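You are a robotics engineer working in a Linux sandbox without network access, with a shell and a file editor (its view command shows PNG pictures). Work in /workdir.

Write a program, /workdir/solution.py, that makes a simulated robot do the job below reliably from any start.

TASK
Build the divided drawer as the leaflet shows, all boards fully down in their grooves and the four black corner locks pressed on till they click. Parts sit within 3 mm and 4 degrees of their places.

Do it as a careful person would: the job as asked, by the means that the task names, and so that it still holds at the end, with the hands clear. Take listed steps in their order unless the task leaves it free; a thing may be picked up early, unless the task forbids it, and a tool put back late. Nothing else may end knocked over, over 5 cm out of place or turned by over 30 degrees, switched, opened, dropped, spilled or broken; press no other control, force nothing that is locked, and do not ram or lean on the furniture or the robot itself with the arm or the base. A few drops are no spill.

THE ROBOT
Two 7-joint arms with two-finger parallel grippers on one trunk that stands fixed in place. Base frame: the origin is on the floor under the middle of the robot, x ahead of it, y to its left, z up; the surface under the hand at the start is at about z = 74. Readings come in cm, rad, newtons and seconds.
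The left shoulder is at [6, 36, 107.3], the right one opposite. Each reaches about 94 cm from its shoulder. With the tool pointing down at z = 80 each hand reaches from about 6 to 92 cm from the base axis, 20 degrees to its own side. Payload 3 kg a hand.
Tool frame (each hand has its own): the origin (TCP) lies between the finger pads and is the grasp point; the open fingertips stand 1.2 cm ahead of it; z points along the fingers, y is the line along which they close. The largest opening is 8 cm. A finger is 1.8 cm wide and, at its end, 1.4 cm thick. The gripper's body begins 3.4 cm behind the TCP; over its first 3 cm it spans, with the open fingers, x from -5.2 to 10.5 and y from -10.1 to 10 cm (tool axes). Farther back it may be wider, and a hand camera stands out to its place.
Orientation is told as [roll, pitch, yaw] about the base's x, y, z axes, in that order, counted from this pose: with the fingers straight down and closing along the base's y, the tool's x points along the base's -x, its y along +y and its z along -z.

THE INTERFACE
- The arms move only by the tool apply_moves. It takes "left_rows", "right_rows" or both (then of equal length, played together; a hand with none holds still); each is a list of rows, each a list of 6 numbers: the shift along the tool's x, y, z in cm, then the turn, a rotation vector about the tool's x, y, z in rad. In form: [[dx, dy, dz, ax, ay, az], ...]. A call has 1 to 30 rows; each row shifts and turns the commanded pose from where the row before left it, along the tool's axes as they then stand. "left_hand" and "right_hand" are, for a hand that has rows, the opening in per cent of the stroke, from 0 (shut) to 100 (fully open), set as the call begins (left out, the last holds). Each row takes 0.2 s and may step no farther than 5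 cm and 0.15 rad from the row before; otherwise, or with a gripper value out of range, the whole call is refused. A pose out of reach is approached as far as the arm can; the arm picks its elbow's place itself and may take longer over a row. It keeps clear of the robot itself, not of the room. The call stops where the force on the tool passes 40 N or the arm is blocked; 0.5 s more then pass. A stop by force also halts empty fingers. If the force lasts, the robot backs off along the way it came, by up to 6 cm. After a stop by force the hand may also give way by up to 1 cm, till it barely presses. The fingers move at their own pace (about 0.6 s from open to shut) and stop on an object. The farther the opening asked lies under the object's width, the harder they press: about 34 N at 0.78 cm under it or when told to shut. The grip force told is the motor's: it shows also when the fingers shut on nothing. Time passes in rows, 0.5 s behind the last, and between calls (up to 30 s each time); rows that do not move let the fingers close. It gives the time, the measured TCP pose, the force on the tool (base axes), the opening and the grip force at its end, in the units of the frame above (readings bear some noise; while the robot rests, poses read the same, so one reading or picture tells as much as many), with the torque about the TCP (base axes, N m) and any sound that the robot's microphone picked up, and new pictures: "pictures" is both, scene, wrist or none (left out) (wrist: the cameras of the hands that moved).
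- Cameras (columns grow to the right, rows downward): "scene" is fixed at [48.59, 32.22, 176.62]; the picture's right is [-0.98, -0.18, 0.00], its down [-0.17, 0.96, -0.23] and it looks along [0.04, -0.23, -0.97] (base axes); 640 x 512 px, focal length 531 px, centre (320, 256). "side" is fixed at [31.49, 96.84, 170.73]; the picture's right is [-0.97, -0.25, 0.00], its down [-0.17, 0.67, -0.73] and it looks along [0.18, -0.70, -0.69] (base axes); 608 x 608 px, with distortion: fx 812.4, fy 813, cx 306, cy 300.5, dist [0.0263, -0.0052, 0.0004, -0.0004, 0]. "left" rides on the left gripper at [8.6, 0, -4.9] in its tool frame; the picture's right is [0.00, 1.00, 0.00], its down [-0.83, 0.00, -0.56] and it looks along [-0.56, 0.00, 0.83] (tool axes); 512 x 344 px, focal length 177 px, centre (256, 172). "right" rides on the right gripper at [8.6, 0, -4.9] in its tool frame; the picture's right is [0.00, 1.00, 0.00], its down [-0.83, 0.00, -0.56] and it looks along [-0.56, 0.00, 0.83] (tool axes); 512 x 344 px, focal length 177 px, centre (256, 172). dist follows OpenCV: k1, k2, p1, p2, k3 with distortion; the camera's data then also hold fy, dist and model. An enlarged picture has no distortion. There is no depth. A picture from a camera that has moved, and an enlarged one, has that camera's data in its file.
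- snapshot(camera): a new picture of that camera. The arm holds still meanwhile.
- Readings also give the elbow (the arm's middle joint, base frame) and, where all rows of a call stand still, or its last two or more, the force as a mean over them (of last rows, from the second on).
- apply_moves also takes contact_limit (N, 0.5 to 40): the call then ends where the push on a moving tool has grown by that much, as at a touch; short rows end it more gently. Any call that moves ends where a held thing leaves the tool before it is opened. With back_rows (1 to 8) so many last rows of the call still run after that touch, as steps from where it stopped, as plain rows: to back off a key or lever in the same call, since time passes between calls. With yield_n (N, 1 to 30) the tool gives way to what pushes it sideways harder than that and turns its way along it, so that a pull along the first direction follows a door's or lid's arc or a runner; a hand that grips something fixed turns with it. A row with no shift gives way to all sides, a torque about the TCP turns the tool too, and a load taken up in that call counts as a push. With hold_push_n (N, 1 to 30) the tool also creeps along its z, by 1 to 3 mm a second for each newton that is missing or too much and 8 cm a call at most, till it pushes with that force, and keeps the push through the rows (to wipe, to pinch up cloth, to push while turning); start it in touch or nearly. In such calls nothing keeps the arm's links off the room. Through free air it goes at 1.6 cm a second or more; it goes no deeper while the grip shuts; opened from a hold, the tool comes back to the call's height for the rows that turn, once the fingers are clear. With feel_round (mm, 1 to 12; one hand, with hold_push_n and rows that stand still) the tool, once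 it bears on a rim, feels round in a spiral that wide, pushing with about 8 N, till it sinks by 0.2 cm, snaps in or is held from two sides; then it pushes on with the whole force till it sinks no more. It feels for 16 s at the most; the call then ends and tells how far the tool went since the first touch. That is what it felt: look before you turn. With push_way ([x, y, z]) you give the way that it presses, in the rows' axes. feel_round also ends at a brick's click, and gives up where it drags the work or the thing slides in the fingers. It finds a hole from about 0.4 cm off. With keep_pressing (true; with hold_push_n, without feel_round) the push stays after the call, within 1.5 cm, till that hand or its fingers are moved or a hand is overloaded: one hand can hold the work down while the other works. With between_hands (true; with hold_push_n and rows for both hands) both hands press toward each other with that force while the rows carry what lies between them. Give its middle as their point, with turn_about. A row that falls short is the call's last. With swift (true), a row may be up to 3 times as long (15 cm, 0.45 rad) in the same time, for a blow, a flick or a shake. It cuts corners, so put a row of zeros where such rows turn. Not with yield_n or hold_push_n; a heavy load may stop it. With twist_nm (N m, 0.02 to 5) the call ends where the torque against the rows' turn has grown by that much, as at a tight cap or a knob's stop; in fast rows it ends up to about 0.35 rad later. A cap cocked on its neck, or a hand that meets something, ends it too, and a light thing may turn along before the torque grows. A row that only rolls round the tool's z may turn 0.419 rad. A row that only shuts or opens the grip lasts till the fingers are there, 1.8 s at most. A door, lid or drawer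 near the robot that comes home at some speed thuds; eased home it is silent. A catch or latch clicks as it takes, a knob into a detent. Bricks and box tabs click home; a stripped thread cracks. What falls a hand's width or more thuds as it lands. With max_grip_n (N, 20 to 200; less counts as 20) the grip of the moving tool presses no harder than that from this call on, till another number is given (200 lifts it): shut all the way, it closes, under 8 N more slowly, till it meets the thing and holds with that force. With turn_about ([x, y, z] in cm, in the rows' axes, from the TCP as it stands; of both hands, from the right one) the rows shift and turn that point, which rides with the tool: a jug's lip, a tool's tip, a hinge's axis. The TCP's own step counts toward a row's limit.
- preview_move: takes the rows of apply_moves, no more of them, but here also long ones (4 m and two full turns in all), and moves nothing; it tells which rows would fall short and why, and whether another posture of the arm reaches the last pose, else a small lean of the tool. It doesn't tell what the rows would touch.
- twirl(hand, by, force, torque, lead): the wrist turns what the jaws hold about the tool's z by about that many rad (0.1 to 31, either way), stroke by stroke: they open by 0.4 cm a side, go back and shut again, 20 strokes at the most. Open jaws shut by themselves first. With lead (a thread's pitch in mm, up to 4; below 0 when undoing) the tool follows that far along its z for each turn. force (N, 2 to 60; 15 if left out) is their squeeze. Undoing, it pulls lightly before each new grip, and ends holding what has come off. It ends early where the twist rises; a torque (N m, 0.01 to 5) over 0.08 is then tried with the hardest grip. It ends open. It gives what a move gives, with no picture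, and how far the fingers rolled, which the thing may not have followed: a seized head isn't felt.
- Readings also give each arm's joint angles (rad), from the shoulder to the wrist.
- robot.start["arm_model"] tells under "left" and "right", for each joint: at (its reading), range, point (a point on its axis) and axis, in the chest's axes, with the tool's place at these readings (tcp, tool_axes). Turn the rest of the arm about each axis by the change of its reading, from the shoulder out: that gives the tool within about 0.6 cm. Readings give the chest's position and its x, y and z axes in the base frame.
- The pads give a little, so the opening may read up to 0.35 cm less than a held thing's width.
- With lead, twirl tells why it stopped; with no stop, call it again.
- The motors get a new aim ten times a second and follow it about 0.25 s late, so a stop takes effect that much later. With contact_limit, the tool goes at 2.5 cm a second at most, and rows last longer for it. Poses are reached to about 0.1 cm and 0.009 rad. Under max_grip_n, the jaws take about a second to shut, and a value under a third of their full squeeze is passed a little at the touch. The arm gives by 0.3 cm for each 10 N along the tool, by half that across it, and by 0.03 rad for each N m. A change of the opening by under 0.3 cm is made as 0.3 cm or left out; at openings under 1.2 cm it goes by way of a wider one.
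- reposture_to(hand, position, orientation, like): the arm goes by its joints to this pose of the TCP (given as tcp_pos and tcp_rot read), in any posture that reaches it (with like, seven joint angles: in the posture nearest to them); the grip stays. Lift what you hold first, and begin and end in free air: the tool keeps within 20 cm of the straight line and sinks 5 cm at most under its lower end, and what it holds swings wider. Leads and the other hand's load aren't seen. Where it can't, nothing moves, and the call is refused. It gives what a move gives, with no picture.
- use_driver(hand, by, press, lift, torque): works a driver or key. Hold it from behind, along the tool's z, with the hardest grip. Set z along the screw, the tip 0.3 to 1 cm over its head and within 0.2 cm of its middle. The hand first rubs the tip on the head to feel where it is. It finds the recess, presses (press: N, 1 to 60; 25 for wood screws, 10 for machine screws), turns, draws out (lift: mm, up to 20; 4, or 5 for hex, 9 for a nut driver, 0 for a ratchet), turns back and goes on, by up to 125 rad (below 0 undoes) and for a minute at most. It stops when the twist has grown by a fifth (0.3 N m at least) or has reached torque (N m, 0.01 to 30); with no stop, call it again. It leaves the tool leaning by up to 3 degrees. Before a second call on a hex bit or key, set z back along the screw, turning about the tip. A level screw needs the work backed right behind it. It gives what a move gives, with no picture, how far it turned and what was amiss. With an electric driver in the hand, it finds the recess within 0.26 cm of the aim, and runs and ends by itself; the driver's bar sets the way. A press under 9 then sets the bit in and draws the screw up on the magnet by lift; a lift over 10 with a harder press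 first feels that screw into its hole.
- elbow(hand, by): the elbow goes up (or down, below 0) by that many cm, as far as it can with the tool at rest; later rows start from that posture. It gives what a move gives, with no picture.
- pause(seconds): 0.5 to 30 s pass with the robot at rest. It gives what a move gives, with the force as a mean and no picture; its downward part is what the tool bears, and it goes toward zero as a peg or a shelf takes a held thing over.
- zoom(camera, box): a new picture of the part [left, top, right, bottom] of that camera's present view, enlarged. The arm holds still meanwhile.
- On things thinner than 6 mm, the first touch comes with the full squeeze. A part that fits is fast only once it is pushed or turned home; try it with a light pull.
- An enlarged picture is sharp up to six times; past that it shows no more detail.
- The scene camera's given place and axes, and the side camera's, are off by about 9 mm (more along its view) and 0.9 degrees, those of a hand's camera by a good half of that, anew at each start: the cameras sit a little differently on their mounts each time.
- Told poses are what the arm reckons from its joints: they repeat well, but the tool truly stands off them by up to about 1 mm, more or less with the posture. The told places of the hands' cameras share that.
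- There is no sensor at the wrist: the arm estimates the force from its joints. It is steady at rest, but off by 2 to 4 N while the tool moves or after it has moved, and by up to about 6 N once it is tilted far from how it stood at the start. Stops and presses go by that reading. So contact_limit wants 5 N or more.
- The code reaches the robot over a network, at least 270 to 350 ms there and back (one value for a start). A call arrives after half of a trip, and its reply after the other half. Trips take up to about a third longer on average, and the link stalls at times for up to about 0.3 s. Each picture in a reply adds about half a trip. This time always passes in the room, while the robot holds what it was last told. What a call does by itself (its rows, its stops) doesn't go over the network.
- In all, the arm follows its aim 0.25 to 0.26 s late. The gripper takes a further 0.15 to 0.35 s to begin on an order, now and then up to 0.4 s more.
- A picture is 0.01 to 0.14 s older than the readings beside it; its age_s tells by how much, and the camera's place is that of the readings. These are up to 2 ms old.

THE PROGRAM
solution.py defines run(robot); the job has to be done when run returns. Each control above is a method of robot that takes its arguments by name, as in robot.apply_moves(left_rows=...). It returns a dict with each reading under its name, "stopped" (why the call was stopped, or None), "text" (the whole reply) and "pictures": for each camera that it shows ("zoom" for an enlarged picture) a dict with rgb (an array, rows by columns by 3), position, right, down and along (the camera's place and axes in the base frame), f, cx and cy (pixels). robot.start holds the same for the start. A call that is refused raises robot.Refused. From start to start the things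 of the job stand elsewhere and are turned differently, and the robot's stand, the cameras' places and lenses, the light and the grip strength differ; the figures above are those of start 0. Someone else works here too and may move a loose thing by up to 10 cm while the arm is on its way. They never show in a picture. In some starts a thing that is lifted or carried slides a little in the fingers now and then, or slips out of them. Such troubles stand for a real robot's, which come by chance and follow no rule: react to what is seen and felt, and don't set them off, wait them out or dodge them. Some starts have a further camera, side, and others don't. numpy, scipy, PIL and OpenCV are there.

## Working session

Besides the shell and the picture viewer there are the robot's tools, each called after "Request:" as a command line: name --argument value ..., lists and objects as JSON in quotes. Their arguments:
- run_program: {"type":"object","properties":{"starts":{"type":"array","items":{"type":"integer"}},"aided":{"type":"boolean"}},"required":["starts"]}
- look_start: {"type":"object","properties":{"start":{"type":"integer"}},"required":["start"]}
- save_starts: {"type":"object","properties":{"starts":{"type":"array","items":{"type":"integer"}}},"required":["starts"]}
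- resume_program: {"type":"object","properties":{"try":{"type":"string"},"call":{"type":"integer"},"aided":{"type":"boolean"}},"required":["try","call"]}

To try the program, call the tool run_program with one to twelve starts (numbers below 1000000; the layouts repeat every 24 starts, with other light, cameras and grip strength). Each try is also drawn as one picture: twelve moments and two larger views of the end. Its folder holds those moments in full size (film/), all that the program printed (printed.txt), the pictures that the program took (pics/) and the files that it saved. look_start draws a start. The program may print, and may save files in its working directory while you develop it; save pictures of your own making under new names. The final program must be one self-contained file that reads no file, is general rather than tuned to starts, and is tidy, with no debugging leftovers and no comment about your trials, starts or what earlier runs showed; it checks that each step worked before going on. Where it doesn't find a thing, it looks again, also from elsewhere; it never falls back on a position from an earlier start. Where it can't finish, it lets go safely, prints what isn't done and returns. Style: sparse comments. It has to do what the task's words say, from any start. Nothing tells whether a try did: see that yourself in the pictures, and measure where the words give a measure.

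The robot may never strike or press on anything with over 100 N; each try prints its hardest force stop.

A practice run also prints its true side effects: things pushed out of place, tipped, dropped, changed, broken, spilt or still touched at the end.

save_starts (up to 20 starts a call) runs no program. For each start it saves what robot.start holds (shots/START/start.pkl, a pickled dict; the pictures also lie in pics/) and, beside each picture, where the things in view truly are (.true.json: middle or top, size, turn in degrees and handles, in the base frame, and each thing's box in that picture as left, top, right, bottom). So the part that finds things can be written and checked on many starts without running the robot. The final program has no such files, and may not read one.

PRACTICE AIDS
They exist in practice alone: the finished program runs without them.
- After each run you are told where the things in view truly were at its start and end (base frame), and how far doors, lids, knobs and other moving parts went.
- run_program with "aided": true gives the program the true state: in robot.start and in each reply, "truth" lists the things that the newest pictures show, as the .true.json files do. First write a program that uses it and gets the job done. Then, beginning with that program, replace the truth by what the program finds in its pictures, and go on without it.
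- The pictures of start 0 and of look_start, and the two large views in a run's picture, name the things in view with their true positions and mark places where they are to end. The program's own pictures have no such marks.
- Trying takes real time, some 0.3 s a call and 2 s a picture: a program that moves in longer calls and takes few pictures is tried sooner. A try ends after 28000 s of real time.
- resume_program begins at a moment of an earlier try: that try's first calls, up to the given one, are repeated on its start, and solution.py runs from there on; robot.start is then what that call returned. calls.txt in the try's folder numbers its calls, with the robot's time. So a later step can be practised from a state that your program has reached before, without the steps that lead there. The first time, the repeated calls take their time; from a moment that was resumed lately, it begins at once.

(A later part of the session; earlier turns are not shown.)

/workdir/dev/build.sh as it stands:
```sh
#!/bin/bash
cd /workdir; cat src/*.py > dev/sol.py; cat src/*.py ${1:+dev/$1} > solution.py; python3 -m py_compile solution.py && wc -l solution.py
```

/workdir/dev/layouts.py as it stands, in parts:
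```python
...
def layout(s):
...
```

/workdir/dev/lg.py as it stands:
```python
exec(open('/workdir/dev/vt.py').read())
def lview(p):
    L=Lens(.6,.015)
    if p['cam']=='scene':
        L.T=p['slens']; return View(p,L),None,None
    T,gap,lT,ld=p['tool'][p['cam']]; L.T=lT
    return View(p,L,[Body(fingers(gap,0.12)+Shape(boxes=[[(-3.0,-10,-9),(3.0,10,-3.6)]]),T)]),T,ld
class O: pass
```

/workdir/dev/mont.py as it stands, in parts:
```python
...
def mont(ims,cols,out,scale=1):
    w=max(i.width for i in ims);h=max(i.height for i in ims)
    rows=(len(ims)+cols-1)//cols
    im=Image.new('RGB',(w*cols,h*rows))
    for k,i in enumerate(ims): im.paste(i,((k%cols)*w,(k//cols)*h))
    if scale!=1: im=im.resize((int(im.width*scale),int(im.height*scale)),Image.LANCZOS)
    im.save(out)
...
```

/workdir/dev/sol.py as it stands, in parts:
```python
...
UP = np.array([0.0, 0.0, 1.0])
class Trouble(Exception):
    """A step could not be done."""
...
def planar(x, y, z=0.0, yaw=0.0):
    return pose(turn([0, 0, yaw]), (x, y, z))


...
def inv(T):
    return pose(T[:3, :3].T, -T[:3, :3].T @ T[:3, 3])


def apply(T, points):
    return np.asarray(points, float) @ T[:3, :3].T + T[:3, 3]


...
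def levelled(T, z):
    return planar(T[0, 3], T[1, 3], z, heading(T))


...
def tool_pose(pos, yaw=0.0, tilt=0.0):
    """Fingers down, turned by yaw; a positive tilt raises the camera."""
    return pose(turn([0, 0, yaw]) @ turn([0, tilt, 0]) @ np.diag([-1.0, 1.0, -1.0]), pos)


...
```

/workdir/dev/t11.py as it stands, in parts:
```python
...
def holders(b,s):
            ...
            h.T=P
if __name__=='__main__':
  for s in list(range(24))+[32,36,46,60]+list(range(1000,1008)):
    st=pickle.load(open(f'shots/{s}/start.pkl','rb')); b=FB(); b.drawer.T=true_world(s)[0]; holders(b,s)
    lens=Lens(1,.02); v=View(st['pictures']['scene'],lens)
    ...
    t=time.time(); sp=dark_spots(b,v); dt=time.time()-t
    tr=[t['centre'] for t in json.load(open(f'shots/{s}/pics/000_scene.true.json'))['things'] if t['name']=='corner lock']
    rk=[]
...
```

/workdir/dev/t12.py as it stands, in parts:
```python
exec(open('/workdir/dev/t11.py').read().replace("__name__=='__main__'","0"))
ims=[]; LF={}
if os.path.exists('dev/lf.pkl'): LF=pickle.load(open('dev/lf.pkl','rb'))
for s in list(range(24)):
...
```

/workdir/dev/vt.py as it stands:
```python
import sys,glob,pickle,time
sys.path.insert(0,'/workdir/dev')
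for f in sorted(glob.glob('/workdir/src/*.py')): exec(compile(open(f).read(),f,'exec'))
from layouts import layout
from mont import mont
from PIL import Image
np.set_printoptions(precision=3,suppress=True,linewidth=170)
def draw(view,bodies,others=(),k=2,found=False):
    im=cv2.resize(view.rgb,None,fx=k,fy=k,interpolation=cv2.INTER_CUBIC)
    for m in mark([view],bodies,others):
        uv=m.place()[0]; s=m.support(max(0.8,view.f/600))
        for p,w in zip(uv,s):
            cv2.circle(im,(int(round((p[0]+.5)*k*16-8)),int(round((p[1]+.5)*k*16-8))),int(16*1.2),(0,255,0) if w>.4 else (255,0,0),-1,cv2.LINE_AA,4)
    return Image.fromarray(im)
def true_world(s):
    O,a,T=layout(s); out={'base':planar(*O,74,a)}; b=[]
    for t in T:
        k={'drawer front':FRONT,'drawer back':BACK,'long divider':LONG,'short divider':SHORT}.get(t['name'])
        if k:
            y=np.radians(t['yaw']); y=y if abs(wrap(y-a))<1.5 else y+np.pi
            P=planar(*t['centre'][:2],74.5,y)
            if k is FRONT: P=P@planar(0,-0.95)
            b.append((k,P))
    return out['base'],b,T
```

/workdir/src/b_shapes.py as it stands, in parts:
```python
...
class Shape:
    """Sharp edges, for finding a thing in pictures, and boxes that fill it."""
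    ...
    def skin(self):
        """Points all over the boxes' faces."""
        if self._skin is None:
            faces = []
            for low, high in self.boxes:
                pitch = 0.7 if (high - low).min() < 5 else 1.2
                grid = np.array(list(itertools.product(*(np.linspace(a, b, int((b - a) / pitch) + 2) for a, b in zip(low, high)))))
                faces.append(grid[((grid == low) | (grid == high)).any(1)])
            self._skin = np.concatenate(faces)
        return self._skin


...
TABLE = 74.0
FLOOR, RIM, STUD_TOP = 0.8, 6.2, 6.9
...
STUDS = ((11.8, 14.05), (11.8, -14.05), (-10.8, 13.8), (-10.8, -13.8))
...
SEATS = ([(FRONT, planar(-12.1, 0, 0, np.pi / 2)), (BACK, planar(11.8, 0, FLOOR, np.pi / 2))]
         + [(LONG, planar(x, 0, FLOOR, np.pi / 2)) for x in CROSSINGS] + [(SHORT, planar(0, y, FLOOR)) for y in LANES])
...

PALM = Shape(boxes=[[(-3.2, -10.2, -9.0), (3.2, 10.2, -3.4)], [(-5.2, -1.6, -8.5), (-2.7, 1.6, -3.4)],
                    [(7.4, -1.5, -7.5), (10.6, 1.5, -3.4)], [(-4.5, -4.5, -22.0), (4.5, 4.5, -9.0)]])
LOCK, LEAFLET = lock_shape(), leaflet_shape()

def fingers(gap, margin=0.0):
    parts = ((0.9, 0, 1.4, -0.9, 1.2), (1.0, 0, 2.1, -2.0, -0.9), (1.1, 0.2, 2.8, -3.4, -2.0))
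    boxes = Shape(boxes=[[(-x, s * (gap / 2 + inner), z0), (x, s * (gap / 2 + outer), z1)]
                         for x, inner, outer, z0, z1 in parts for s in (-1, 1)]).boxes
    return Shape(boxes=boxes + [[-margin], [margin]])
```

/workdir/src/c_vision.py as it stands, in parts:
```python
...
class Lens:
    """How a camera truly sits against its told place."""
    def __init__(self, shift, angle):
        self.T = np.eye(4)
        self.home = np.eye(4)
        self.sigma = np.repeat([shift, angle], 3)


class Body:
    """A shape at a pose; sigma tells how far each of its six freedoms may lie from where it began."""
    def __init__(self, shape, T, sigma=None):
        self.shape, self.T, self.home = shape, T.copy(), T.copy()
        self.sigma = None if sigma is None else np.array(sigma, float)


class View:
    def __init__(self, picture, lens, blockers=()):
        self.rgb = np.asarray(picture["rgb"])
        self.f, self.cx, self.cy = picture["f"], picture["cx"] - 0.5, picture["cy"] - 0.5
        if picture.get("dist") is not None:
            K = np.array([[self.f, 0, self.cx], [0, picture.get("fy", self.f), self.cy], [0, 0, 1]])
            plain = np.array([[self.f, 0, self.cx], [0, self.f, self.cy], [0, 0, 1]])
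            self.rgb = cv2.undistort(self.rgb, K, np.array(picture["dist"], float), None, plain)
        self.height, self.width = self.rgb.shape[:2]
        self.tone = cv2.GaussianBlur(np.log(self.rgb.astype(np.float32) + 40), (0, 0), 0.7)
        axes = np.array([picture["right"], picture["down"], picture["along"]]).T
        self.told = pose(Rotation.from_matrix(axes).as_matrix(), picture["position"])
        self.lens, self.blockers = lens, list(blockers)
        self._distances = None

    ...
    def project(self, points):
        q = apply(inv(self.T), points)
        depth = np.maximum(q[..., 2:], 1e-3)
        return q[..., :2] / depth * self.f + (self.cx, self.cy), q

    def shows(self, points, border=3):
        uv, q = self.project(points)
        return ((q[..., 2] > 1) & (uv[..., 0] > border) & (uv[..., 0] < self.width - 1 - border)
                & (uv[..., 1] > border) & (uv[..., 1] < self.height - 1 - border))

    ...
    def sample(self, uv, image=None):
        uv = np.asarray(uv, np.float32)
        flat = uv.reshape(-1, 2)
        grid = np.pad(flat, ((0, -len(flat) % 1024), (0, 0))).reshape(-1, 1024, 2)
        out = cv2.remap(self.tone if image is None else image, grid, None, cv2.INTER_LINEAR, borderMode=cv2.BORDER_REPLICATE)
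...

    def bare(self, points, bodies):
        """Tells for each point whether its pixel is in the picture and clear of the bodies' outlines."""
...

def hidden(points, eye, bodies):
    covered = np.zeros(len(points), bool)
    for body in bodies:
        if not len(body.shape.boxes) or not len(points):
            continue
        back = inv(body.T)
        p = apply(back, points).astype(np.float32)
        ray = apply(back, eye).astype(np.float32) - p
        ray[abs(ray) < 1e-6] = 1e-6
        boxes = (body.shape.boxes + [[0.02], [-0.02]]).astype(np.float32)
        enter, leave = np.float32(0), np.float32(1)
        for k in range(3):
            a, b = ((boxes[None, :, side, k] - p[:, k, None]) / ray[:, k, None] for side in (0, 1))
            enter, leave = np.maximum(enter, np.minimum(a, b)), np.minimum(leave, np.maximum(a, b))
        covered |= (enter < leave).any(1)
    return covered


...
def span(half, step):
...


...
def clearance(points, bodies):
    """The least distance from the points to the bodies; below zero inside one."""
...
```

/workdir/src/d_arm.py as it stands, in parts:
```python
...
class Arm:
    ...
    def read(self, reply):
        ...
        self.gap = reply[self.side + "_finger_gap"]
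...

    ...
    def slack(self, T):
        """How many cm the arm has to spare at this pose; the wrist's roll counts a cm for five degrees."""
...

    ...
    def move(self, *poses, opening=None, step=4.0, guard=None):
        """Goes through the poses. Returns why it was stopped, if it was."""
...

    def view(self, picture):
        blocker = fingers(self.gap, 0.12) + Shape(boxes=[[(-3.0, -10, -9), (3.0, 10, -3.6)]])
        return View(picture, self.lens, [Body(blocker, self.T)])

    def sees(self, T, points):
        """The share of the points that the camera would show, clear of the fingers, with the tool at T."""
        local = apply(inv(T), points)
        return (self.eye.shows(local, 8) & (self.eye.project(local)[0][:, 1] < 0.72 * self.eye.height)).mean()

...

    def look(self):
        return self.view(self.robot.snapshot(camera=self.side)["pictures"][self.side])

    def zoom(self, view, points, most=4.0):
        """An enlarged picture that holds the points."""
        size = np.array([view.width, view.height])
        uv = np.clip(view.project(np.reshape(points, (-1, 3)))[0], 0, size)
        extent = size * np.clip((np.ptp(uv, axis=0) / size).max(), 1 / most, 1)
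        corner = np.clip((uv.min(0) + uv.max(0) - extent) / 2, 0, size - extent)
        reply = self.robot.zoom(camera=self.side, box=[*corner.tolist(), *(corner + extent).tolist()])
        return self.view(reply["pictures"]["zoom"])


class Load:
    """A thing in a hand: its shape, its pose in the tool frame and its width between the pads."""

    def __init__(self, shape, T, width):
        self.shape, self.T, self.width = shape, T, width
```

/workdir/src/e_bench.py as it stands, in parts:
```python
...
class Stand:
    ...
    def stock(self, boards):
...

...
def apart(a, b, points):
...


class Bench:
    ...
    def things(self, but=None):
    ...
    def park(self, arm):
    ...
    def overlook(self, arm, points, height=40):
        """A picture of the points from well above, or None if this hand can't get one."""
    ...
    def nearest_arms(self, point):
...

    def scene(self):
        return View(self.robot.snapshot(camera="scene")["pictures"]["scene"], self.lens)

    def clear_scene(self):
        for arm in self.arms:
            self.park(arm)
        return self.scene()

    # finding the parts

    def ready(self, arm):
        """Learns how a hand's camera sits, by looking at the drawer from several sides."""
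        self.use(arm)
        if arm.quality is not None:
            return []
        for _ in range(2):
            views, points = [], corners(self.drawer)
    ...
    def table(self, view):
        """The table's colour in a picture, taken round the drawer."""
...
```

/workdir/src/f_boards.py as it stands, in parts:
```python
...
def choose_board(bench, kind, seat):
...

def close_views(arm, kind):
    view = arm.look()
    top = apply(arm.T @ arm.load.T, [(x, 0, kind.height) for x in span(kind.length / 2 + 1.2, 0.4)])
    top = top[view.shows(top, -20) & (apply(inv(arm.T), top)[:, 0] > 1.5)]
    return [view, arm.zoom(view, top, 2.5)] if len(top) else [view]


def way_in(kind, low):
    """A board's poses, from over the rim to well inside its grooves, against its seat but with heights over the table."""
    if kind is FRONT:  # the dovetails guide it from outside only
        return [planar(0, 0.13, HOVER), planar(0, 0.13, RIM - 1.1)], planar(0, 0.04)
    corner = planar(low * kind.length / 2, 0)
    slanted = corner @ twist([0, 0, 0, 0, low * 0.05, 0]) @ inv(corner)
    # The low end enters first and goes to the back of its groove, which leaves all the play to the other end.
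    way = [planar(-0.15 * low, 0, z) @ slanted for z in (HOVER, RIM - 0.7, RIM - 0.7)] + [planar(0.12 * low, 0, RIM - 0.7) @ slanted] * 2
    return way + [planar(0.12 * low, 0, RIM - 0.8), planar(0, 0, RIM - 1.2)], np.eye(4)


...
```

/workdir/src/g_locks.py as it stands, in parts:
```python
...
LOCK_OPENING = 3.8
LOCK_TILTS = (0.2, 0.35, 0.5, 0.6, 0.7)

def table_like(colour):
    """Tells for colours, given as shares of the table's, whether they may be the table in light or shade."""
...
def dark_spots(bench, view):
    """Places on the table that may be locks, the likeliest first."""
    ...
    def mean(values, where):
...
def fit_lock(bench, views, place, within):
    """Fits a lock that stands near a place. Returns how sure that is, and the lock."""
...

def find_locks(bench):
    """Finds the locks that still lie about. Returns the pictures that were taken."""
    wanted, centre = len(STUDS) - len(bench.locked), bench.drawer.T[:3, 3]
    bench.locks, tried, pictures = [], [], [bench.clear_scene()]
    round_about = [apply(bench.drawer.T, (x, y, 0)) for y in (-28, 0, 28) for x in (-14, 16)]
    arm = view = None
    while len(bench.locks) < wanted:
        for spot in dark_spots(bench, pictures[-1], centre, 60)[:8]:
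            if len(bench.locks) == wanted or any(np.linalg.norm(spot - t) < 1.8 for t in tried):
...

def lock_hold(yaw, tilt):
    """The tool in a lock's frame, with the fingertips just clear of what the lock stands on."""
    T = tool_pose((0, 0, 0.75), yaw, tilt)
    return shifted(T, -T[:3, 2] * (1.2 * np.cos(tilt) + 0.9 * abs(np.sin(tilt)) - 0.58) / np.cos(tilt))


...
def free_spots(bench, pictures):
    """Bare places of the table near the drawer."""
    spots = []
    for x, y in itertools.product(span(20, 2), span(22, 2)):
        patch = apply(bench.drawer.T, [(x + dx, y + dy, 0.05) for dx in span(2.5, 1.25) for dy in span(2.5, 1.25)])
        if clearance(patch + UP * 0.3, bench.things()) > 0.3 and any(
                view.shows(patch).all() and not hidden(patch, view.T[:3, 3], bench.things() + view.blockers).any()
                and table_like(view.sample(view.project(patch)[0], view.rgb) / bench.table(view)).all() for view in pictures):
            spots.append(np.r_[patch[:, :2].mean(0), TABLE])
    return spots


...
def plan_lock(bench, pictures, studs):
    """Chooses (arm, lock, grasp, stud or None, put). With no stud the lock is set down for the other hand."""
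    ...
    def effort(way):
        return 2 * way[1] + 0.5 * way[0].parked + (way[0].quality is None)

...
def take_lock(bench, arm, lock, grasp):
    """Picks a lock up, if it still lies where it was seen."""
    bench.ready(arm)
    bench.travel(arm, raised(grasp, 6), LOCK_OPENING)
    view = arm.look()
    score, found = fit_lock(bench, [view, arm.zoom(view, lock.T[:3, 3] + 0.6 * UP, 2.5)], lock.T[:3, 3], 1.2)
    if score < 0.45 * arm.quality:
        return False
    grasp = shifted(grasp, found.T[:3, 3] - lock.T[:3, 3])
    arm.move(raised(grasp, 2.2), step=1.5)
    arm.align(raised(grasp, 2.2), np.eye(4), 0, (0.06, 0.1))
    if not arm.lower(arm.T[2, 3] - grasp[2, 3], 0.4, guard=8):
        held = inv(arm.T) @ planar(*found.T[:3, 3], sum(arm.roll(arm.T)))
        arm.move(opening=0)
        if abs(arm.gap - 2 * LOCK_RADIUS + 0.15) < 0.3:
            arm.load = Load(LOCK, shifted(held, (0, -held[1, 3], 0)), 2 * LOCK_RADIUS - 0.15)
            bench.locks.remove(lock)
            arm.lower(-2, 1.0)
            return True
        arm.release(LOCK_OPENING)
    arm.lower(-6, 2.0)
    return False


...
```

View /workdir/pics/a.png

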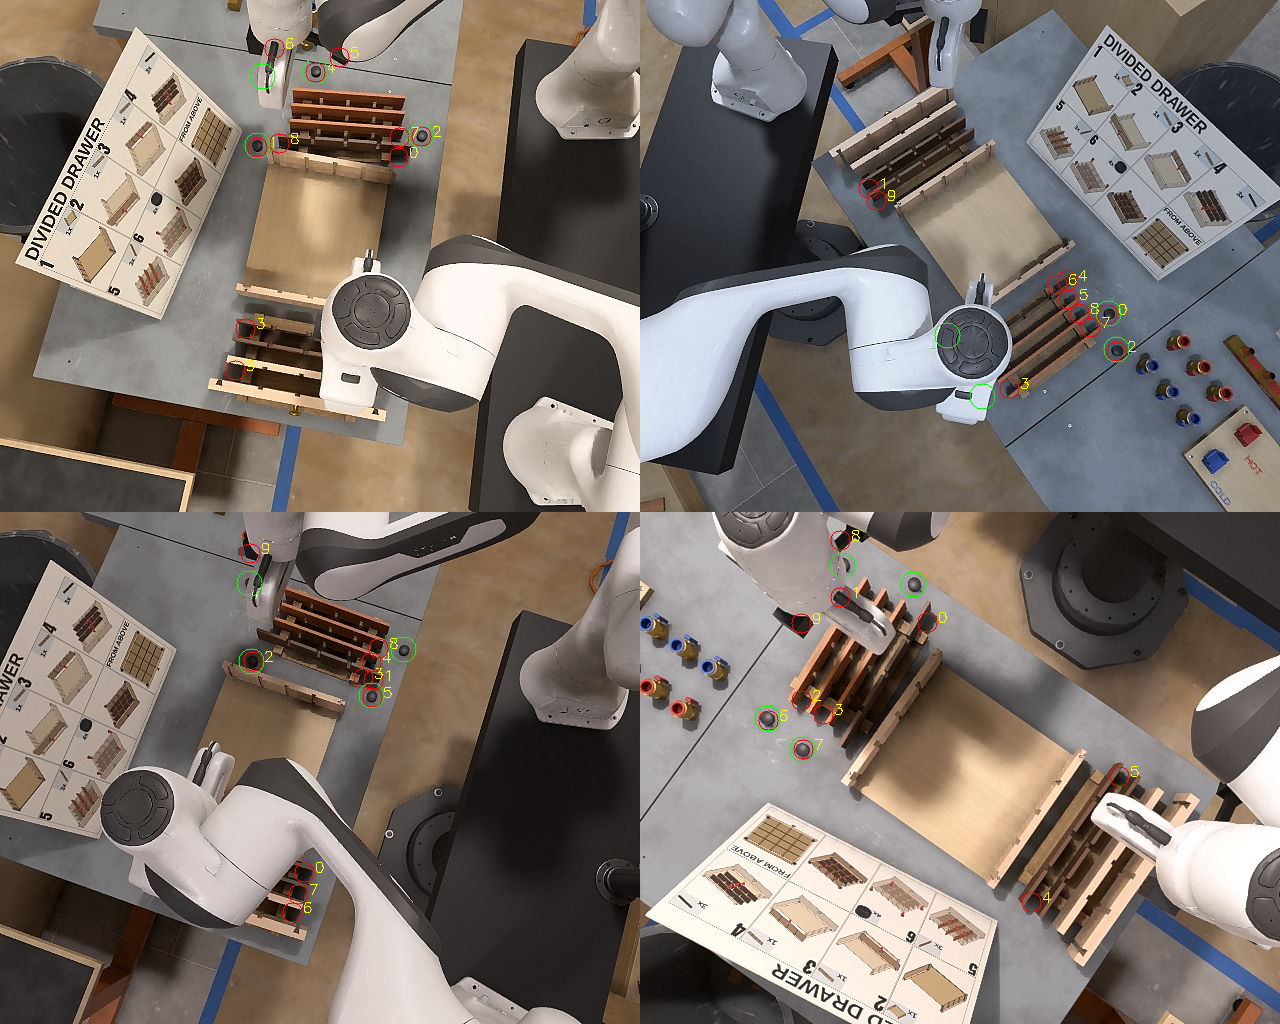

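```bash
cd /workdir; python3 - <<'EOF'
p='src/c_vision.py'; s=open(p).read()
s=s.replace('''    def __init__(self, picture, lens, blockers=()):
''','''    def __init__(self, picture, lens, blockers=(), camera=None):
''').replace("self.lens, self.blockers = lens, list(blockers)","self.lens, self.blockers, self.camera = lens, list(blockers), camera")
s=s.replace('''def hidden(points, eye, bodies):''','''def snapshot(robot, camera, lens, blockers=()):
    return View(robot.snapshot(camera=camera)["pictures"][camera], lens, blockers, camera)


def zoom(robot, view, points, most):
    """An enlarged picture of a present view that holds the points."""
    size = np.array([view.width, view.height])
    uv = np.clip(view.project(np.reshape(points, (-1, 3)))[0], 0, size)
    extent = size * np.clip((np.ptp(uv, axis=0) / size).max(), 1 / most, 1)
    corner = np.clip((uv.min(0) + uv.max(0) - extent) / 2, 0, size - extent)
    reply = robot.zoom(camera=view.camera, box=[*corner.tolist(), *(corner + extent).tolist()])
    return View(reply["pictures"]["zoom"], view.lens, view.blockers)


def hidden(points, eye, bodies):''')
open(p,'w').write(s)
p='src/d_arm.py'; s=open(p).read()
a=s.index('    def view(self, picture)'); b=s.index('    def sees(')
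s=s[:a]+s[b:]
a=s.index('    def look(self)'); b=s.index('class Load')
s=s[:a]+'''    def look(self):
        own = fingers(self.gap, 0.12) + Shape(boxes=[[(-3.0, -10, -9), (3.0, 10, -3.6)]])
        return snapshot(self.robot, self.side, self.lens, [Body(own, self.T)])

    def look_closely(self, points, most):
        view = self.look()
        points = points[view.shows(points, -20)]
        return [view, zoom(self.robot, view, points, most)] if len(points) else [view]


'''+s[b:]
open(p,'w').write(s)
p='src/e_bench.py'; s=open(p).read()
a=s.index('    def scene(self)'); b=s.index('    # finding the parts')
s=s[:a]+'''    def clear_scene(self):
        for arm in self.arms:
            self.park(arm)
        return snapshot(self.robot, "scene", self.lens)

'''+s[b:]
open(p,'w').write(s)
p='src/f_boards.py'; s=open(p).read()
a=s.index('def close_views'); b=s.index('def way_in')
s=s[:a]+'''def close_views(arm, kind):
    top = apply(arm.load.T, [(x, 0, kind.height) for x in span(kind.length / 2 + 1.2, 0.4)])
    return arm.look_closely(apply(arm.T, top[top[:, 0] > 1.5]), 2.5)


'''+s[b:]
open(p,'w').write(s)
p='src/g_locks.py'; s=open(p).read()
a=s.index('def find_locks'); b=s.index('def lock_hold')
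s=s[:a]+'''def views_round_drawer(bench):
    yield bench.clear_scene()
    for y, x in itertools.product((-26, 0, 26), (16, -14)):
        place = apply(bench.drawer.T, (x, y, 0))
        for arm in bench.nearest_arms(place):
            bench.ready(arm)
            view = bench.overlook(arm, place[None], 36)
            if view is not None:
                yield view
                break


def find_locks(bench):
    """Finds the locks that still lie about. Returns the pictures that were taken."""
    wanted = len(STUDS) - len(bench.locked)
    bench.locks, pictures = [], []
    for view in views_round_drawer(bench):
        pictures.append(view)
        spots = [p for p in dark_spots(bench, view) if np.linalg.norm(view.T[:3, 3] - p) < 0.35 * view.f]
        for spot in spots[:12 if view.camera == "scene" else 6]:
            if all(np.linalg.norm(spot - other.T[:3, 3]) > 1.8 for other in bench.locks):
                score, lock = fit_lock(bench, [zoom(bench.robot, view, spot + 0.65 * UP, 5.0)], spot, 1.0)
                if score > 0.3 and all(apart(lock.T, other.T, (0, 0, 0)) > 2 for other in bench.locks):
                    bench.locks.append(lock)
                if len(bench.locks) == wanted:
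                    return pictures
    if not bench.locks:
        raise Trouble("a lock isn't to be seen")
    return pictures


def clutter(bench, pictures, centre):
    """Points low over the table round a place that no picture shows to be free."""
    points = np.array(list(itertools.product(centre[0] + span(15, 1), centre[1] + span(15, 1), TABLE + np.array([1.0, 3.0, 5.0]))))
    free, seen = np.zeros((2, len(points)), bool)
    for view in pictures:
        known = view.bare(points, bench.things())
        colour = view.sample(view.project(points)[0], cv2.blur(view.rgb, (3, 3))) / bench.table(view)
        free |= known & (np.ptp(colour, axis=1) < 0.3 * colour.mean(1) + 0.05)
        seen |= known
    return points[seen & ~free]


'''+s[b:]
s=s.replace('''                view.shows(patch).all() and not hidden(patch, view.T[:3, 3], bench.things() + view.blockers).any()
                and table_like(view.sample(view.project(patch)[0], view.rgb) / bench.table(view)).all() for view in pictures):''','''                table_like(view.sample(view.project(patch)[0], view.rgb) / bench.table(view)).all()
                and view.bare(patch, bench.things()).all() for view in pictures):''')
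s=s.replace('''    view = arm.look()
    score, found = fit_lock(bench, [view, arm.zoom(view, lock.T[:3, 3] + 0.6 * UP, 2.5)], lock.T[:3, 3], 1.2)
''','''    score, found = fit_lock(bench, arm.look_closely(apply(lock.T, [0.6 * UP]), 2.5), lock.T[:3, 3], 1.2)
''')
s=s.replace('''        view = arm.look()
        views = [view, arm.zoom(view, apply(drawer.T, (*stud, RIM + 1)), 2.0)]
''','''        views = arm.look_closely(apply(drawer.T, [(*stud, RIM + 1)]), 2.0)
''')
open(p,'w').write(s)
EOF
cat > dev/plan.py <<'EOF'
exec(open('/workdir/dev/t11.py').read().replace("__name__=='__main__'","0"))
LF=pickle.load(open('dev/lf.pkl','rb'))
def world(s):
    r=O(); r.start=pickle.load(open(f'shots/{s}/start.pkl','rb')); b=Bench(r); b.drawer.T=true_world(s)[0]; holders(b,s); D=b.drawer.T
    for h,y in zip(b.holders,(25,-25)):
        if h.T is None: h.T=D@planar(0,y)
    b.leaflets=[Body(LEAFLET,levelled(LF[s][1][0],74) if LF[s][1] else D@planar(32,0))]
    T=layout(s)[2]
    b.true_locks=[Body(LOCK,planar(*t['centre'][:2],74)) for t in T if t['name']=='corner lock']
    b.valves=np.array([apply(D,(x+dx,y+dy,z)) for x in (10.5,18) for y in (-42,-48) for dx in (-1.3,0,1.3) for dy in (-1.7,0,1.7) for z in (1,3,5)])
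    for a in b.arms: a.quality=.7; a.parked=True
    return b
def clutter(bench,pictures,centre): return bench.valves
def free_spots(bench, pictures):
    spots=[]
    for x, y in itertools.product(span(20, 2), span(22, 2)):
        patch = apply(bench.drawer.T, [(x + dx, y + dy, 0.05) for dx in span(2.5, 1.25) for dy in span(2.5, 1.25)])
        if clearance(patch + UP * 0.3, bench.things()) > 0.3: spots.append(np.r_[patch[:, :2].mean(0), TABLE])
    return spots
def use(b,arm):
    for a in b.arms: a.parked=a is not arm
if __name__=='__main__':
  for s in eval(sys.argv[1]):
    b=world(s); out=[]; t0=time.time()
    for kind,seat in SEATS:
        try:
            arm,holder,board,hold,place=choose_board(b,kind,seat); use(b,arm)
            off=-hold[0,3]*np.sign(-hold[0,0]); 
            out.append(f"{arm.side[0]}{off:.1f}/{np.arcsin(abs(hold[2,0]))*np.sign(hold[2,0]):.2f}({min(arm.slack(holder.T@board[1]@hold),arm.slack(b.drawer.T@place@hold)):.0f})")
        except Trouble:
            out.append('FAIL-'+kind.name); holder,board=[(h,x) for h in b.holders for x in h.boards if x[0] is kind][0]
        holder.stock(x for x in holder.boards if x is not board); b.drawer.stock(b.drawer.boards+[(kind,seat)])
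    print(s,' '.join(out))
    b.locks=list(b.true_locks); studs=list(STUDS); out=[]
    for _ in range(8):
        if not studs: break
        try: arm,lock,grasp,stud,put=plan_lock(b,[],studs)
        except Trouble: out.append('FAIL %s %s'%([apply(inv(b.drawer.T),l.T[:3,3])[:2].round().tolist() for l in b.locks],studs)); break
        use(b,arm); b.locks.remove(lock)
        out.append(f"{arm.side[0]}{apply(inv(b.drawer.T),lock.T[:3,3])[:2].round().astype(int).tolist()}>{'relay' if stud is None else STUDS.index(stud)} t{np.arcsin(grasp[2,0]):.2f}({arm.slack(grasp):.0f},{arm.slack(put):.0f})")
        if stud is None: b.locks.append(Body(LOCK,levelled(put@inv(grasp)@lock.T,74)))
        else: studs.remove(stud)
    print('   ',' '.join(out),round(time.time()-t0))
EOF
python3 dev/plan.py "range(12)" > /tmp/p1.txt 2>&1 & python3 dev/plan.py "range(12,24)" > /tmp/p2.txt 2>&1; wait; cat /tmp/p1.txt /tmp/p2.txt
```

```text
0 l4.9/0.33(6) l4.9/0.33(7) l4.7/0.33(12) l4.7/0.15(9) l4.7/0.33(8) l3.3/0.33(10) l3.3/0.33(7) l3.3/0.33(4)
    l[-17, -25]>1 t0.20(13,4) r[19, -32]>0 t0.35(9,5) r[8, -36]>3 t0.20(15,13) FAIL [[17.0, -17.0]] [(-10.8, 13.8)] 7
1 l4.9/0.33(6) l4.9/0.33(4) l4.7/0.33(5) l4.7/0.15(16) l4.7/0.33(8) l3.3/0.33(4) r3.3/0.33(8) r3.3/0.33(9)
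    r[-18, -27]>1 t0.20(16,5) r[11, -35]>0 t0.50(10,2) r[18, -21]>2 t0.20(5,7) FAIL [[22.0, -15.0]] [(-10.8, -13.8)] 3
2 l4.9/0.33(7) l4.9/0.33(8) l4.7/0.33(10) l4.7/0.15(9) l4.7/0.33(9) l3.3/0.33(6) l3.3/0.33(8) l3.3/0.33(5)
    l[-18, -24]>1 t0.20(13,4) l[15, -24]>0 t0.50(4,8) r[19, -31]>3 t0.20(11,13) r[21, -26]>2 t0.20(7,13) 2
3 l4.9/0.33(5) r4.9/0.15(16) r4.7/0.33(9) r4.7/0.15(12) r4.7/0.33(5) r3.3/0.33(17) r3.3/0.33(17) r3.3/0.33(19)
    r[21, -25]>3 t0.20(11,6) r[-19, -21]>0 t0.35(7,17) r[-11, -37]>1 t0.20(18,22) l[-18, -6]>2 t0.50(5,20) 3
4 l4.9/-0.20(6) r4.9/0.33(19) r4.7/0.33(9) r4.7/0.15(7) r4.7/0.33(8) r3.3/0.33(19) r3.3/0.33(17) r3.3/0.33(17)
    r[-16, -32]>3 t0.20(21,11) r[17, -24]>1 t0.35(8,17) r[18, -8]>2 t0.35(12,6) l[-17, -2]>0 t0.70(2,6) 5
5 l4.9/0.33(9) l4.9/0.33(7) l4.7/0.33(6) l4.7/0.15(18) l4.7/0.33(10) l3.3/0.33(4) r3.3/0.33(18) r3.3/0.33(17)
    r[-18, -32]>0 t0.20(6,6) r[17, -22]>1 t0.35(14,12) r[-17, -2]>3 t0.50(10,6) l[-15, -11]>2 t0.50(20,12) 11
6 l4.9/0.33(5) r4.9/0.33(18) r4.7/0.33(9) r4.7/0.15(14) r4.7/0.33(5) r3.3/0.33(17) r3.3/0.33(17) r3.3/0.33(18)
    r[-12, -36]>3 t0.20(18,6) r[-16, -24]>1 t0.20(8,23) l[-17, -9]>0 t0.70(6,5) r[16, -34]>2 t0.20(8,10) 5
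7 l4.9/0.33(8) l4.9/0.33(9) l4.7/0.33(9) l4.7/0.15(19) l4.7/0.33(10) l3.3/0.33(8) l3.3/0.33(5) r3.3/0.33(15)
    r[17, -29]>0 t0.20(18,6) r[-16, -24]>1 t0.35(7,16) l[-16, -30]>3 t0.20(5,17) l[-16, -35]>2 t0.20(5,8) 2
8 r4.9/0.33(6) l4.9/0.33(7) l4.7/0.15(10) l4.7/0.33(11) r4.7/0.33(6) r3.3/0.33(5) r3.3/0.15(7) r3.3/0.15(6)
    l[-18, -14]>1 t0.50(6,4) r[-20, -28]>0 t0.35(18,5) FAIL [[12.0, -30.0], [8.0, -37.0]] [(-10.8, 13.8), (-10.8, -13.8)] 4
9 l4.9/0.33(5) r4.9/0.33(17) r4.7/0.33(9) r4.7/0.15(14) r4.7/0.33(5) r3.3/0.33(17) r3.3/0.33(17) r3.3/0.33(18)
    r[-17, -26]>3 t0.20(9,6) r[-7, -35]>1 t0.20(22,23) r[7, -36]>0 t0.20(18,23) FAIL [[18.0, -16.0]] [(-10.8, 13.8)] 5
10 l4.9/0.33(8) l4.9/0.33(6) l4.7/0.15(19) l4.7/0.33(10) l4.7/0.33(4) r3.3/0.33(18) r3.3/0.33(15) r3.3/0.33(11)
    l[-20, -30]>0 t0.35(5,5) r[16, -34]>1 t0.35(8,6) r[-16, -19]>3 t0.35(8,12) r[10, -18]>2 t0.35(6,11) 9
11 l4.9/0.15(5) l4.9/0.33(7) l4.7/0.33(5) l4.7/0.15(14) l4.7/0.33(10) r3.3/0.15(3) r3.3/0.33(1) r3.3/0.33(1)
    l[-18, -25]>1 t0.20(6,5) r[-19, -36]>0 t0.60(6,3) r[0, -35]>2 t0.50(3,13) FAIL [[22.0, -17.0]] [(-10.8, -13.8)] 3
12 l4.9/0.33(6) FAIL-back l4.7/0.15(12) l4.7/0.33(5) l-4.7/0.33(3) r3.3/0.33(7) r3.3/0.33(5) r-2.8/0.33(6)
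    r[-18, -28]>1 t0.35(24,5) l[-16, -8]>0 t0.35(14,4) l[-17, -14]>2 t0.50(12,10) r[15, -32]>3 t0.35(4,11) 8
13 l4.9/0.33(6) l4.9/0.33(7) l4.7/0.33(8) l4.7/0.15(21) l4.7/0.33(8) l3.3/0.33(9) l3.3/0.33(6) r3.3/0.33(12)
    r[-15, -37]>1 t0.20(8,12) l[-18, -30]>0 t0.35(6,12) r[21, -30]>3 t0.20(9,13) r[14, -34]>2 t0.35(14,10) 2
14 l4.9/0.33(7) l4.9/0.33(9) l4.7/0.33(7) l4.7/0.15(19) l4.7/0.33(19) l3.3/0.33(5) r3.3/0.33(6) r3.3/0.33(5)
    r[-16, -9]>0 t0.20(7,6) r[-16, -32]>1 t0.35(6,16) l[-19, -18]>3 t0.20(17,17) l[-18, -23]>2 t0.20(11,7) 5
15 l4.9/0.33(6) l4.9/0.33(4) l4.7/0.33(4) l4.7/0.15(9) l4.7/0.33(8) r3.3/0.33(9) r3.3/0.33(8) r3.3/0.33(7)
    r[-19, -25]>1 t0.20(16,5) l[-14, -35]>0 t0.35(5,5) r[16, -31]>2 t0.20(5,7) r[-17, -12]>3 t0.50(17,15) 5
16 l4.9/0.33(8) l4.9/0.33(9) l4.7/0.33(10) l4.7/0.15(10) l4.7/0.33(10) l3.3/0.33(7) l3.3/0.33(4) r3.3/0.33(6)
    r[16, -32]>0 t0.20(19,6) r[-17, -6]>1 t0.35(8,16) l[-16, -17]>3 t0.35(20,14) r[8, -19]>2 t0.35(4,17) 11
17 l4.9/0.33(12) l4.9/0.33(9) l4.7/0.15(12) l4.7/0.33(13) r4.7/0.33(4) r3.3/0.15(5) r3.3/0.15(3) r3.3/0.15(1)
    r[-18, -29]>1 t0.50(12,4) l[-19, -8]>0 t0.35(6,14) l[-17, -3]>3 t0.50(12,5) r[4, -35]>2 t0.60(2,19) 7
18 r4.9/0.33(7) r4.9/0.33(18) r4.7/0.33(13) r4.7/0.15(6) r4.7/0.33(6) r3.3/0.33(23) r3.3/0.33(22) r3.3/0.33(22)
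    r[-16, -30]>3 t0.20(19,12) r[-20, -19]>1 t0.20(10,17) l[-18, 4]>2 t0.35(7,15) FAIL [[19.0, -8.0]] [(11.8, 14.05)] 8
19 l4.9/0.33(8) l4.9/0.33(9) l4.7/0.33(9) l4.7/0.15(16) l4.7/0.33(10) l3.3/0.33(9) l3.3/0.33(6) r3.3/0.33(7)
    r[-5, -35]>0 t0.20(10,6) r[15, -30]>1 t0.35(14,16) l[-18, -31]>3 t0.20(5,17) r[20, -36]>2 t0.20(15,19) 3
20 l4.9/0.33(7) l-3.3/0.33(2) l4.7/0.15(14) l4.7/0.33(7) r4.7/0.15(5) r3.3/0.33(7) r3.3/0.33(6) r3.3/0.33(6)
    l[-15, -29]>0 t0.35(5,4) r[-13, -34]>1 t0.20(24,5) r[-17, -2]>3 t0.50(15,14) r[18, -34]>2 t0.70(4,5) 6
21 l4.9/0.33(7) l4.9/-0.20(2) l4.7/0.15(14) l4.7/0.33(7) r4.7/0.33(4) r3.3/0.33(7) r3.3/0.33(7) r3.3/0.33(6)
    l[-19, -24]>0 t0.20(5,4) r[-15, -36]>1 t0.20(21,5) r[13, -31]>3 t0.20(5,15) r[13, -23]>2 t0.20(5,7) 2
22 l4.9/0.33(8) FAIL-back l4.7/0.15(7) r4.7/0.33(7) r-2.8/0.33(3) r3.3/0.33(6) r3.3/0.33(8) r3.3/0.33(7)
    l[-18, -9]>0 t0.50(12,6) r[-16, -30]>1 t0.20(26,5) r[3, -36]>3 t0.20(10,11) r[20, -33]>2 t0.60(2,5) 3
23 l4.9/0.33(7) l4.9/-0.20(2) l4.7/0.15(14) l4.7/0.33(7) r4.7/0.33(4) r3.3/0.33(9) r3.3/0.33(7) r3.3/0.33(7)
    l[-16, -5]>0 t0.35(15,4) r[-17, -29]>1 t0.20(20,5) r[2, -36]>3 t0.20(16,13) FAIL [[19.0, -16.0]] [(-10.8, 13.8)] 5
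```

```bash
cd /workdir; cat > dev/hook_palm.py <<'EOF'

import pickle
def run(robot):
    b=Bench(robot); L,R=b.arms; b.park(R); out=[]
    L.move(tool_pose((46,30,118)),opening=3.8)
    for rot in ([-np.pi/2,0,0],[-np.pi/2,-np.pi/2,0]):
        try:
            L.read(robot.reposture_to(hand='left',position=[49,14,122],orientation=rot))
        except robot.Refused as e: print(e); continue
        p=robot.snapshot(camera='scene')['pictures']['scene']; v=View(p,b.lens,camera='scene')
        uv=v.project(apply(L.T,(0,0,-6)))[0]
        z=robot.zoom(camera='scene',box=[uv[0]-140,uv[1]-112,uv[0]+140,uv[1]+112])['pictures']['zoom']
        out.append((L.T.copy(),z))
    pickle.dump(out,open('palm.pkl','wb'))
EOF
dev/build.sh hook_palm.py
```

```text
1377 solution.py
```

Request:
run_program --starts '[0]'

```text
start 0: the program ran to its end; ended at 17 s after 8 calls; force stops 0; side effects: none; picture: runs/015_start0/film.png
truly, at the start (base frame, cm): drawer front middle [51.5, 36.0, 77.6], turned 180.0 degrees; drawer back middle [51.5, 30.4, 77.2], turned 180.0 degrees; long divider middle [51.5, 26.7, 76.8], turned 0.0 degrees; long divider middle [51.5, 23.3, 76.8], turned 0.0 degrees; long divider middle [51.3, -15.5, 76.8], turned 6.0 degrees; short divider middle [51.7, -19.0, 76.8], turned 6.0 degrees; short divider middle [52.0, -22.5, 76.8], turned 6.0 degrees; short divider middle [52.4, -25.9, 76.8], turned 6.0 degrees; corner lock middle [35.9, -21.5, 74.6], turned 112.0 degrees; corner lock middle [69.2, -13.1, 74.6], turned 16.0 degrees; corner lock middle [60.4, -32.3, 74.6], turned -37.0 degrees; corner lock middle [71.3, -28.9, 74.6], turned -132.0 degrees; wide board holder middle [51.5, 29.2, 74.9], turned -90.0 degrees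; narrow board holder middle [51.9, -20.7, 74.9], turned -84.0 degrees; blue valve middle [63.0, -38.5, 76.7], turned -90.0 degrees; drawer base middle [53.3, 3.6, 77.4], turned -90.0 degrees
truly, at the end (base frame, cm): drawer front middle [51.5, 36.0, 77.6], turned 180.0 degrees; drawer back middle [51.5, 30.4, 77.2], turned 180.0 degrees; long divider middle [51.5, 26.7, 76.8], turned 0.0 degrees; long divider middle [51.5, 23.3, 76.8], turned 0.0 degrees; long divider middle [51.3, -15.5, 76.8], turned 6.0 degrees; short divider middle [51.7, -19.0, 76.8], turned 6.0 degrees; short divider middle [52.0, -22.5, 76.8], turned 6.0 degrees; short divider middle [52.4, -25.9, 76.8], turned 6.0 degrees; corner lock middle [35.9, -21.5, 74.6], turned 112.0 degrees; corner lock middle [69.2, -13.1, 74.6], turned 16.0 degrees; corner lock middle [60.4, -32.3, 74.6], turned -37.0 degrees; corner lock middle [71.3, -28.9, 74.6], turned -132.0 degrees
```

```bash
cd /workdir; cat runs/015_start0/printed.txt; cat > dev/t13.py <<'EOF'
exec(open('/workdir/dev/lg.py').read())
out=pickle.load(open('runs/015_start0/palm.pkl','rb'))
sl=pickle.load(open('runs/014_start0/log.pkl','rb'))[-1]['slens']
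ims=[]
for T,z in out:
    L=Lens(1,.02); L.T=sl; v=View(z,L); im=cv2.resize(v.rgb,None,fx=1.25,fy=1.25)
    for box in (PALM+fingers(3.8)).boxes:
        c=np.array(list(itertools.product(*box.T))); uv=v.project(apply(T,c))[0]*1.25
        for i in range(8):
            for j in (1,2,4):
                if not i&j: cv2.line(im,tuple(np.int32(uv[i]).tolist()),tuple(np.int32(uv[i|j]).tolist()),(255,0,0),1,cv2.LINE_AA)
    ims.append(Image.fromarray(im))
mont(ims,2,'pics/a.png')
EOF
python3 dev/t13.py
```

```text
(no output)
```

View /workdir/pics/a.png

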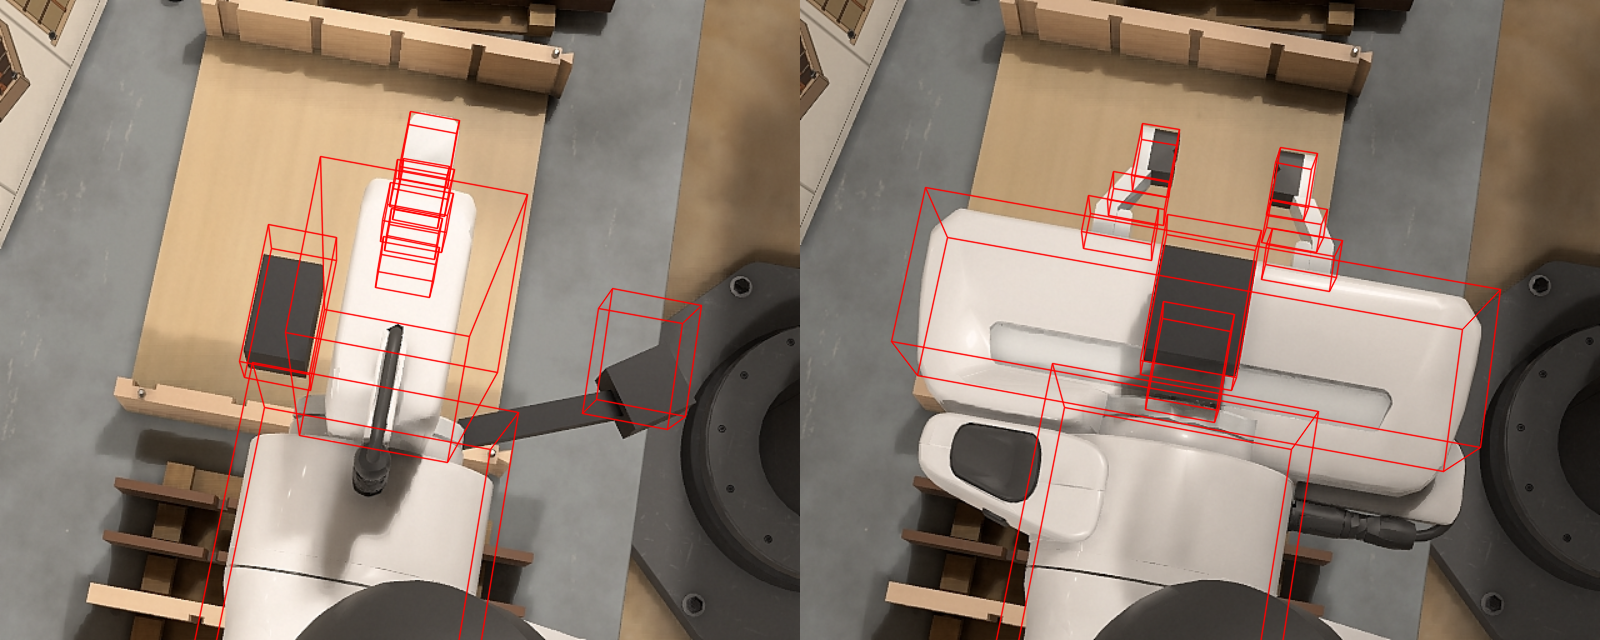

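```bash
cd /workdir; python3 - <<'EOF'
p='src/b_shapes.py'; s=open(p).read()
a=s.index('PALM = Shape'); b=s.index('LOCK, LEAFLET =')
s=s[:a]+'''PALM = Shape(boxes=[[(-2.1, -10.2, -6.5), (2.1, 10.2, -3.4)], [(-2.8, -10.2, -14.5), (2.8, 10.2, -6.5)],
                    [(-5.2, -1.6, -8.6), (-2.1, 1.6, -4.2)], [(7.4, -1.5, -8.2), (10.6, 1.5, -4.6)],
                    [(2.8, -1.0, -10.3), (7.6, 1.0, -6.8)], [(-4.6, -4.6, -22.0), (4.6, 4.6, -9.5)]])
'''+s[b:]
s=s.replace("pitch = 0.7 if (high - low).min() < 5 else 1.2","pitch = 0.8 if (high - low).min() < 5 else 1.3")
open(p,'w').write(s)
p='src/g_locks.py'; s=open(p).read()
s=s.replace("LOCK_TILTS = (0.2, 0.35, 0.5, 0.6, 0.7)","LOCK_TILTS = (-0.2, 0.0, 0.2, 0.35, 0.5, 0.6, 0.7, 0.8)")
s=s.replace("return 2 * way[1] + 0.5","return 2 * abs(way[1] - 0.2) + 0.5")
open(p,'w').write(s)
EOF
python3 dev/plan.py "(0,1,8,9,12)" > /tmp/p1.txt 2>&1 & python3 dev/plan.py "(11,18,23,22,17)" > /tmp/p2.txt 2>&1; wait; cat /tmp/p1.txt /tmp/p2.txt
```

```text
0 l4.9/0.33(6) l4.9/0.33(7) l4.7/0.33(12) l4.7/0.15(9) l4.7/0.33(8) l3.3/0.33(10) l3.3/0.33(7) l3.3/0.33(4)
    l[-17, -25]>1 t0.20(12,4) r[19, -32]>0 t0.35(9,5) r[8, -36]>3 t0.20(24,13) r[17, -17]>2 t0.00(12,16) 11
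1 l4.9/0.33(6) l4.9/0.33(4) l4.7/0.33(5) l4.7/0.15(16) l4.7/0.33(8) l3.3/0.45(5) r3.3/0.33(8) r3.3/0.33(9)
    r[-18, -27]>1 t0.20(16,5) r[11, -35]>0 t0.60(9,3) r[18, -21]>2 t0.20(5,7) r[22, -15]>3 t0.50(5,15) 4
8 r4.9/0.33(6) l4.9/0.33(7) l4.7/0.15(10) l4.7/0.33(11) r4.7/0.33(6) r3.3/0.33(5) r3.3/0.15(7) r3.3/0.15(6)
    l[-18, -14]>1 t0.35(6,4) r[-20, -28]>0 t0.35(14,5) r[8, -37]>3 t0.70(1,11) FAIL [[12.0, -30.0]] [(-10.8, 13.8)] 4
9 l4.9/0.33(5) r4.9/0.33(17) r4.7/0.33(9) r4.7/0.15(14) r4.7/0.33(5) r3.3/0.33(17) r3.3/0.33(17) r3.3/0.33(18)
    r[-17, -26]>3 t0.20(9,6) r[-7, -35]>1 t0.20(22,23) r[7, -36]>0 t0.20(20,23) r[18, -16]>2 t0.00(19,7) 7
12 l4.9/0.33(6) FAIL-back l4.7/0.15(12) l4.7/0.33(5) l4.7/-0.20(2) r3.3/0.33(7) r3.3/0.33(5) r3.3/-0.20(5)
    r[-18, -28]>1 t0.35(24,5) l[-17, -14]>0 t0.20(13,4) l[-16, -8]>2 t0.20(14,10) r[15, -32]>3 t0.35(4,11) 12
11 l4.9/0.15(5) l4.9/0.33(7) l4.7/0.33(5) l4.7/0.15(14) l4.7/0.33(10) r3.3/-0.20(9) r3.3/-0.20(8) r3.3/-0.20(6)
    l[-18, -25]>1 t0.20(6,5) r[-19, -36]>0 t0.70(6,4) r[0, -35]>2 t0.60(4,12) FAIL [[22.0, -17.0]] [(-10.8, -13.8)] 4
18 r4.9/0.33(7) r4.9/0.33(18) r4.7/0.33(13) r4.7/0.15(6) r4.7/0.33(6) r3.3/0.33(23) r3.3/0.33(22) r3.3/0.33(22)
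    r[-16, -30]>3 t0.20(19,12) r[-20, -19]>1 t0.20(10,17) l[-18, 4]>2 t0.20(7,13) r[19, -8]>0 t-0.20(17,15) 13
23 l4.9/0.33(7) l4.9/-0.20(2) l4.7/0.15(14) l4.7/0.33(7) r4.7/0.33(4) r3.3/0.33(9) r3.3/0.33(7) r3.3/0.33(7)
    l[-16, -5]>0 t0.35(15,4) r[-17, -29]>1 t0.20(20,5) r[2, -36]>3 t0.20(15,13) r[19, -16]>2 t0.35(3,5) 6
22 l4.9/0.33(8) FAIL-back l4.7/0.15(7) r4.7/0.33(7) r4.7/-0.20(3) r3.3/0.33(6) r3.3/0.33(8) r3.3/0.33(7)
    l[-18, -9]>0 t0.35(11,4) r[-16, -30]>1 t-0.20(21,4) r[3, -36]>3 t0.20(9,11) r[20, -33]>2 t0.60(2,5) 4
17 l4.9/0.33(12) l4.9/0.33(9) l4.7/0.15(12) l4.7/0.33(13) r4.7/0.33(4) r3.3/0.15(5) r3.3/-0.20(9) r3.3/-0.20(7)
    r[-18, -29]>1 t0.50(11,4) l[-19, -8]>0 t0.35(5,14) l[-17, -3]>3 t0.20(14,4) r[4, -35]>2 t0.70(3,21) 11
```

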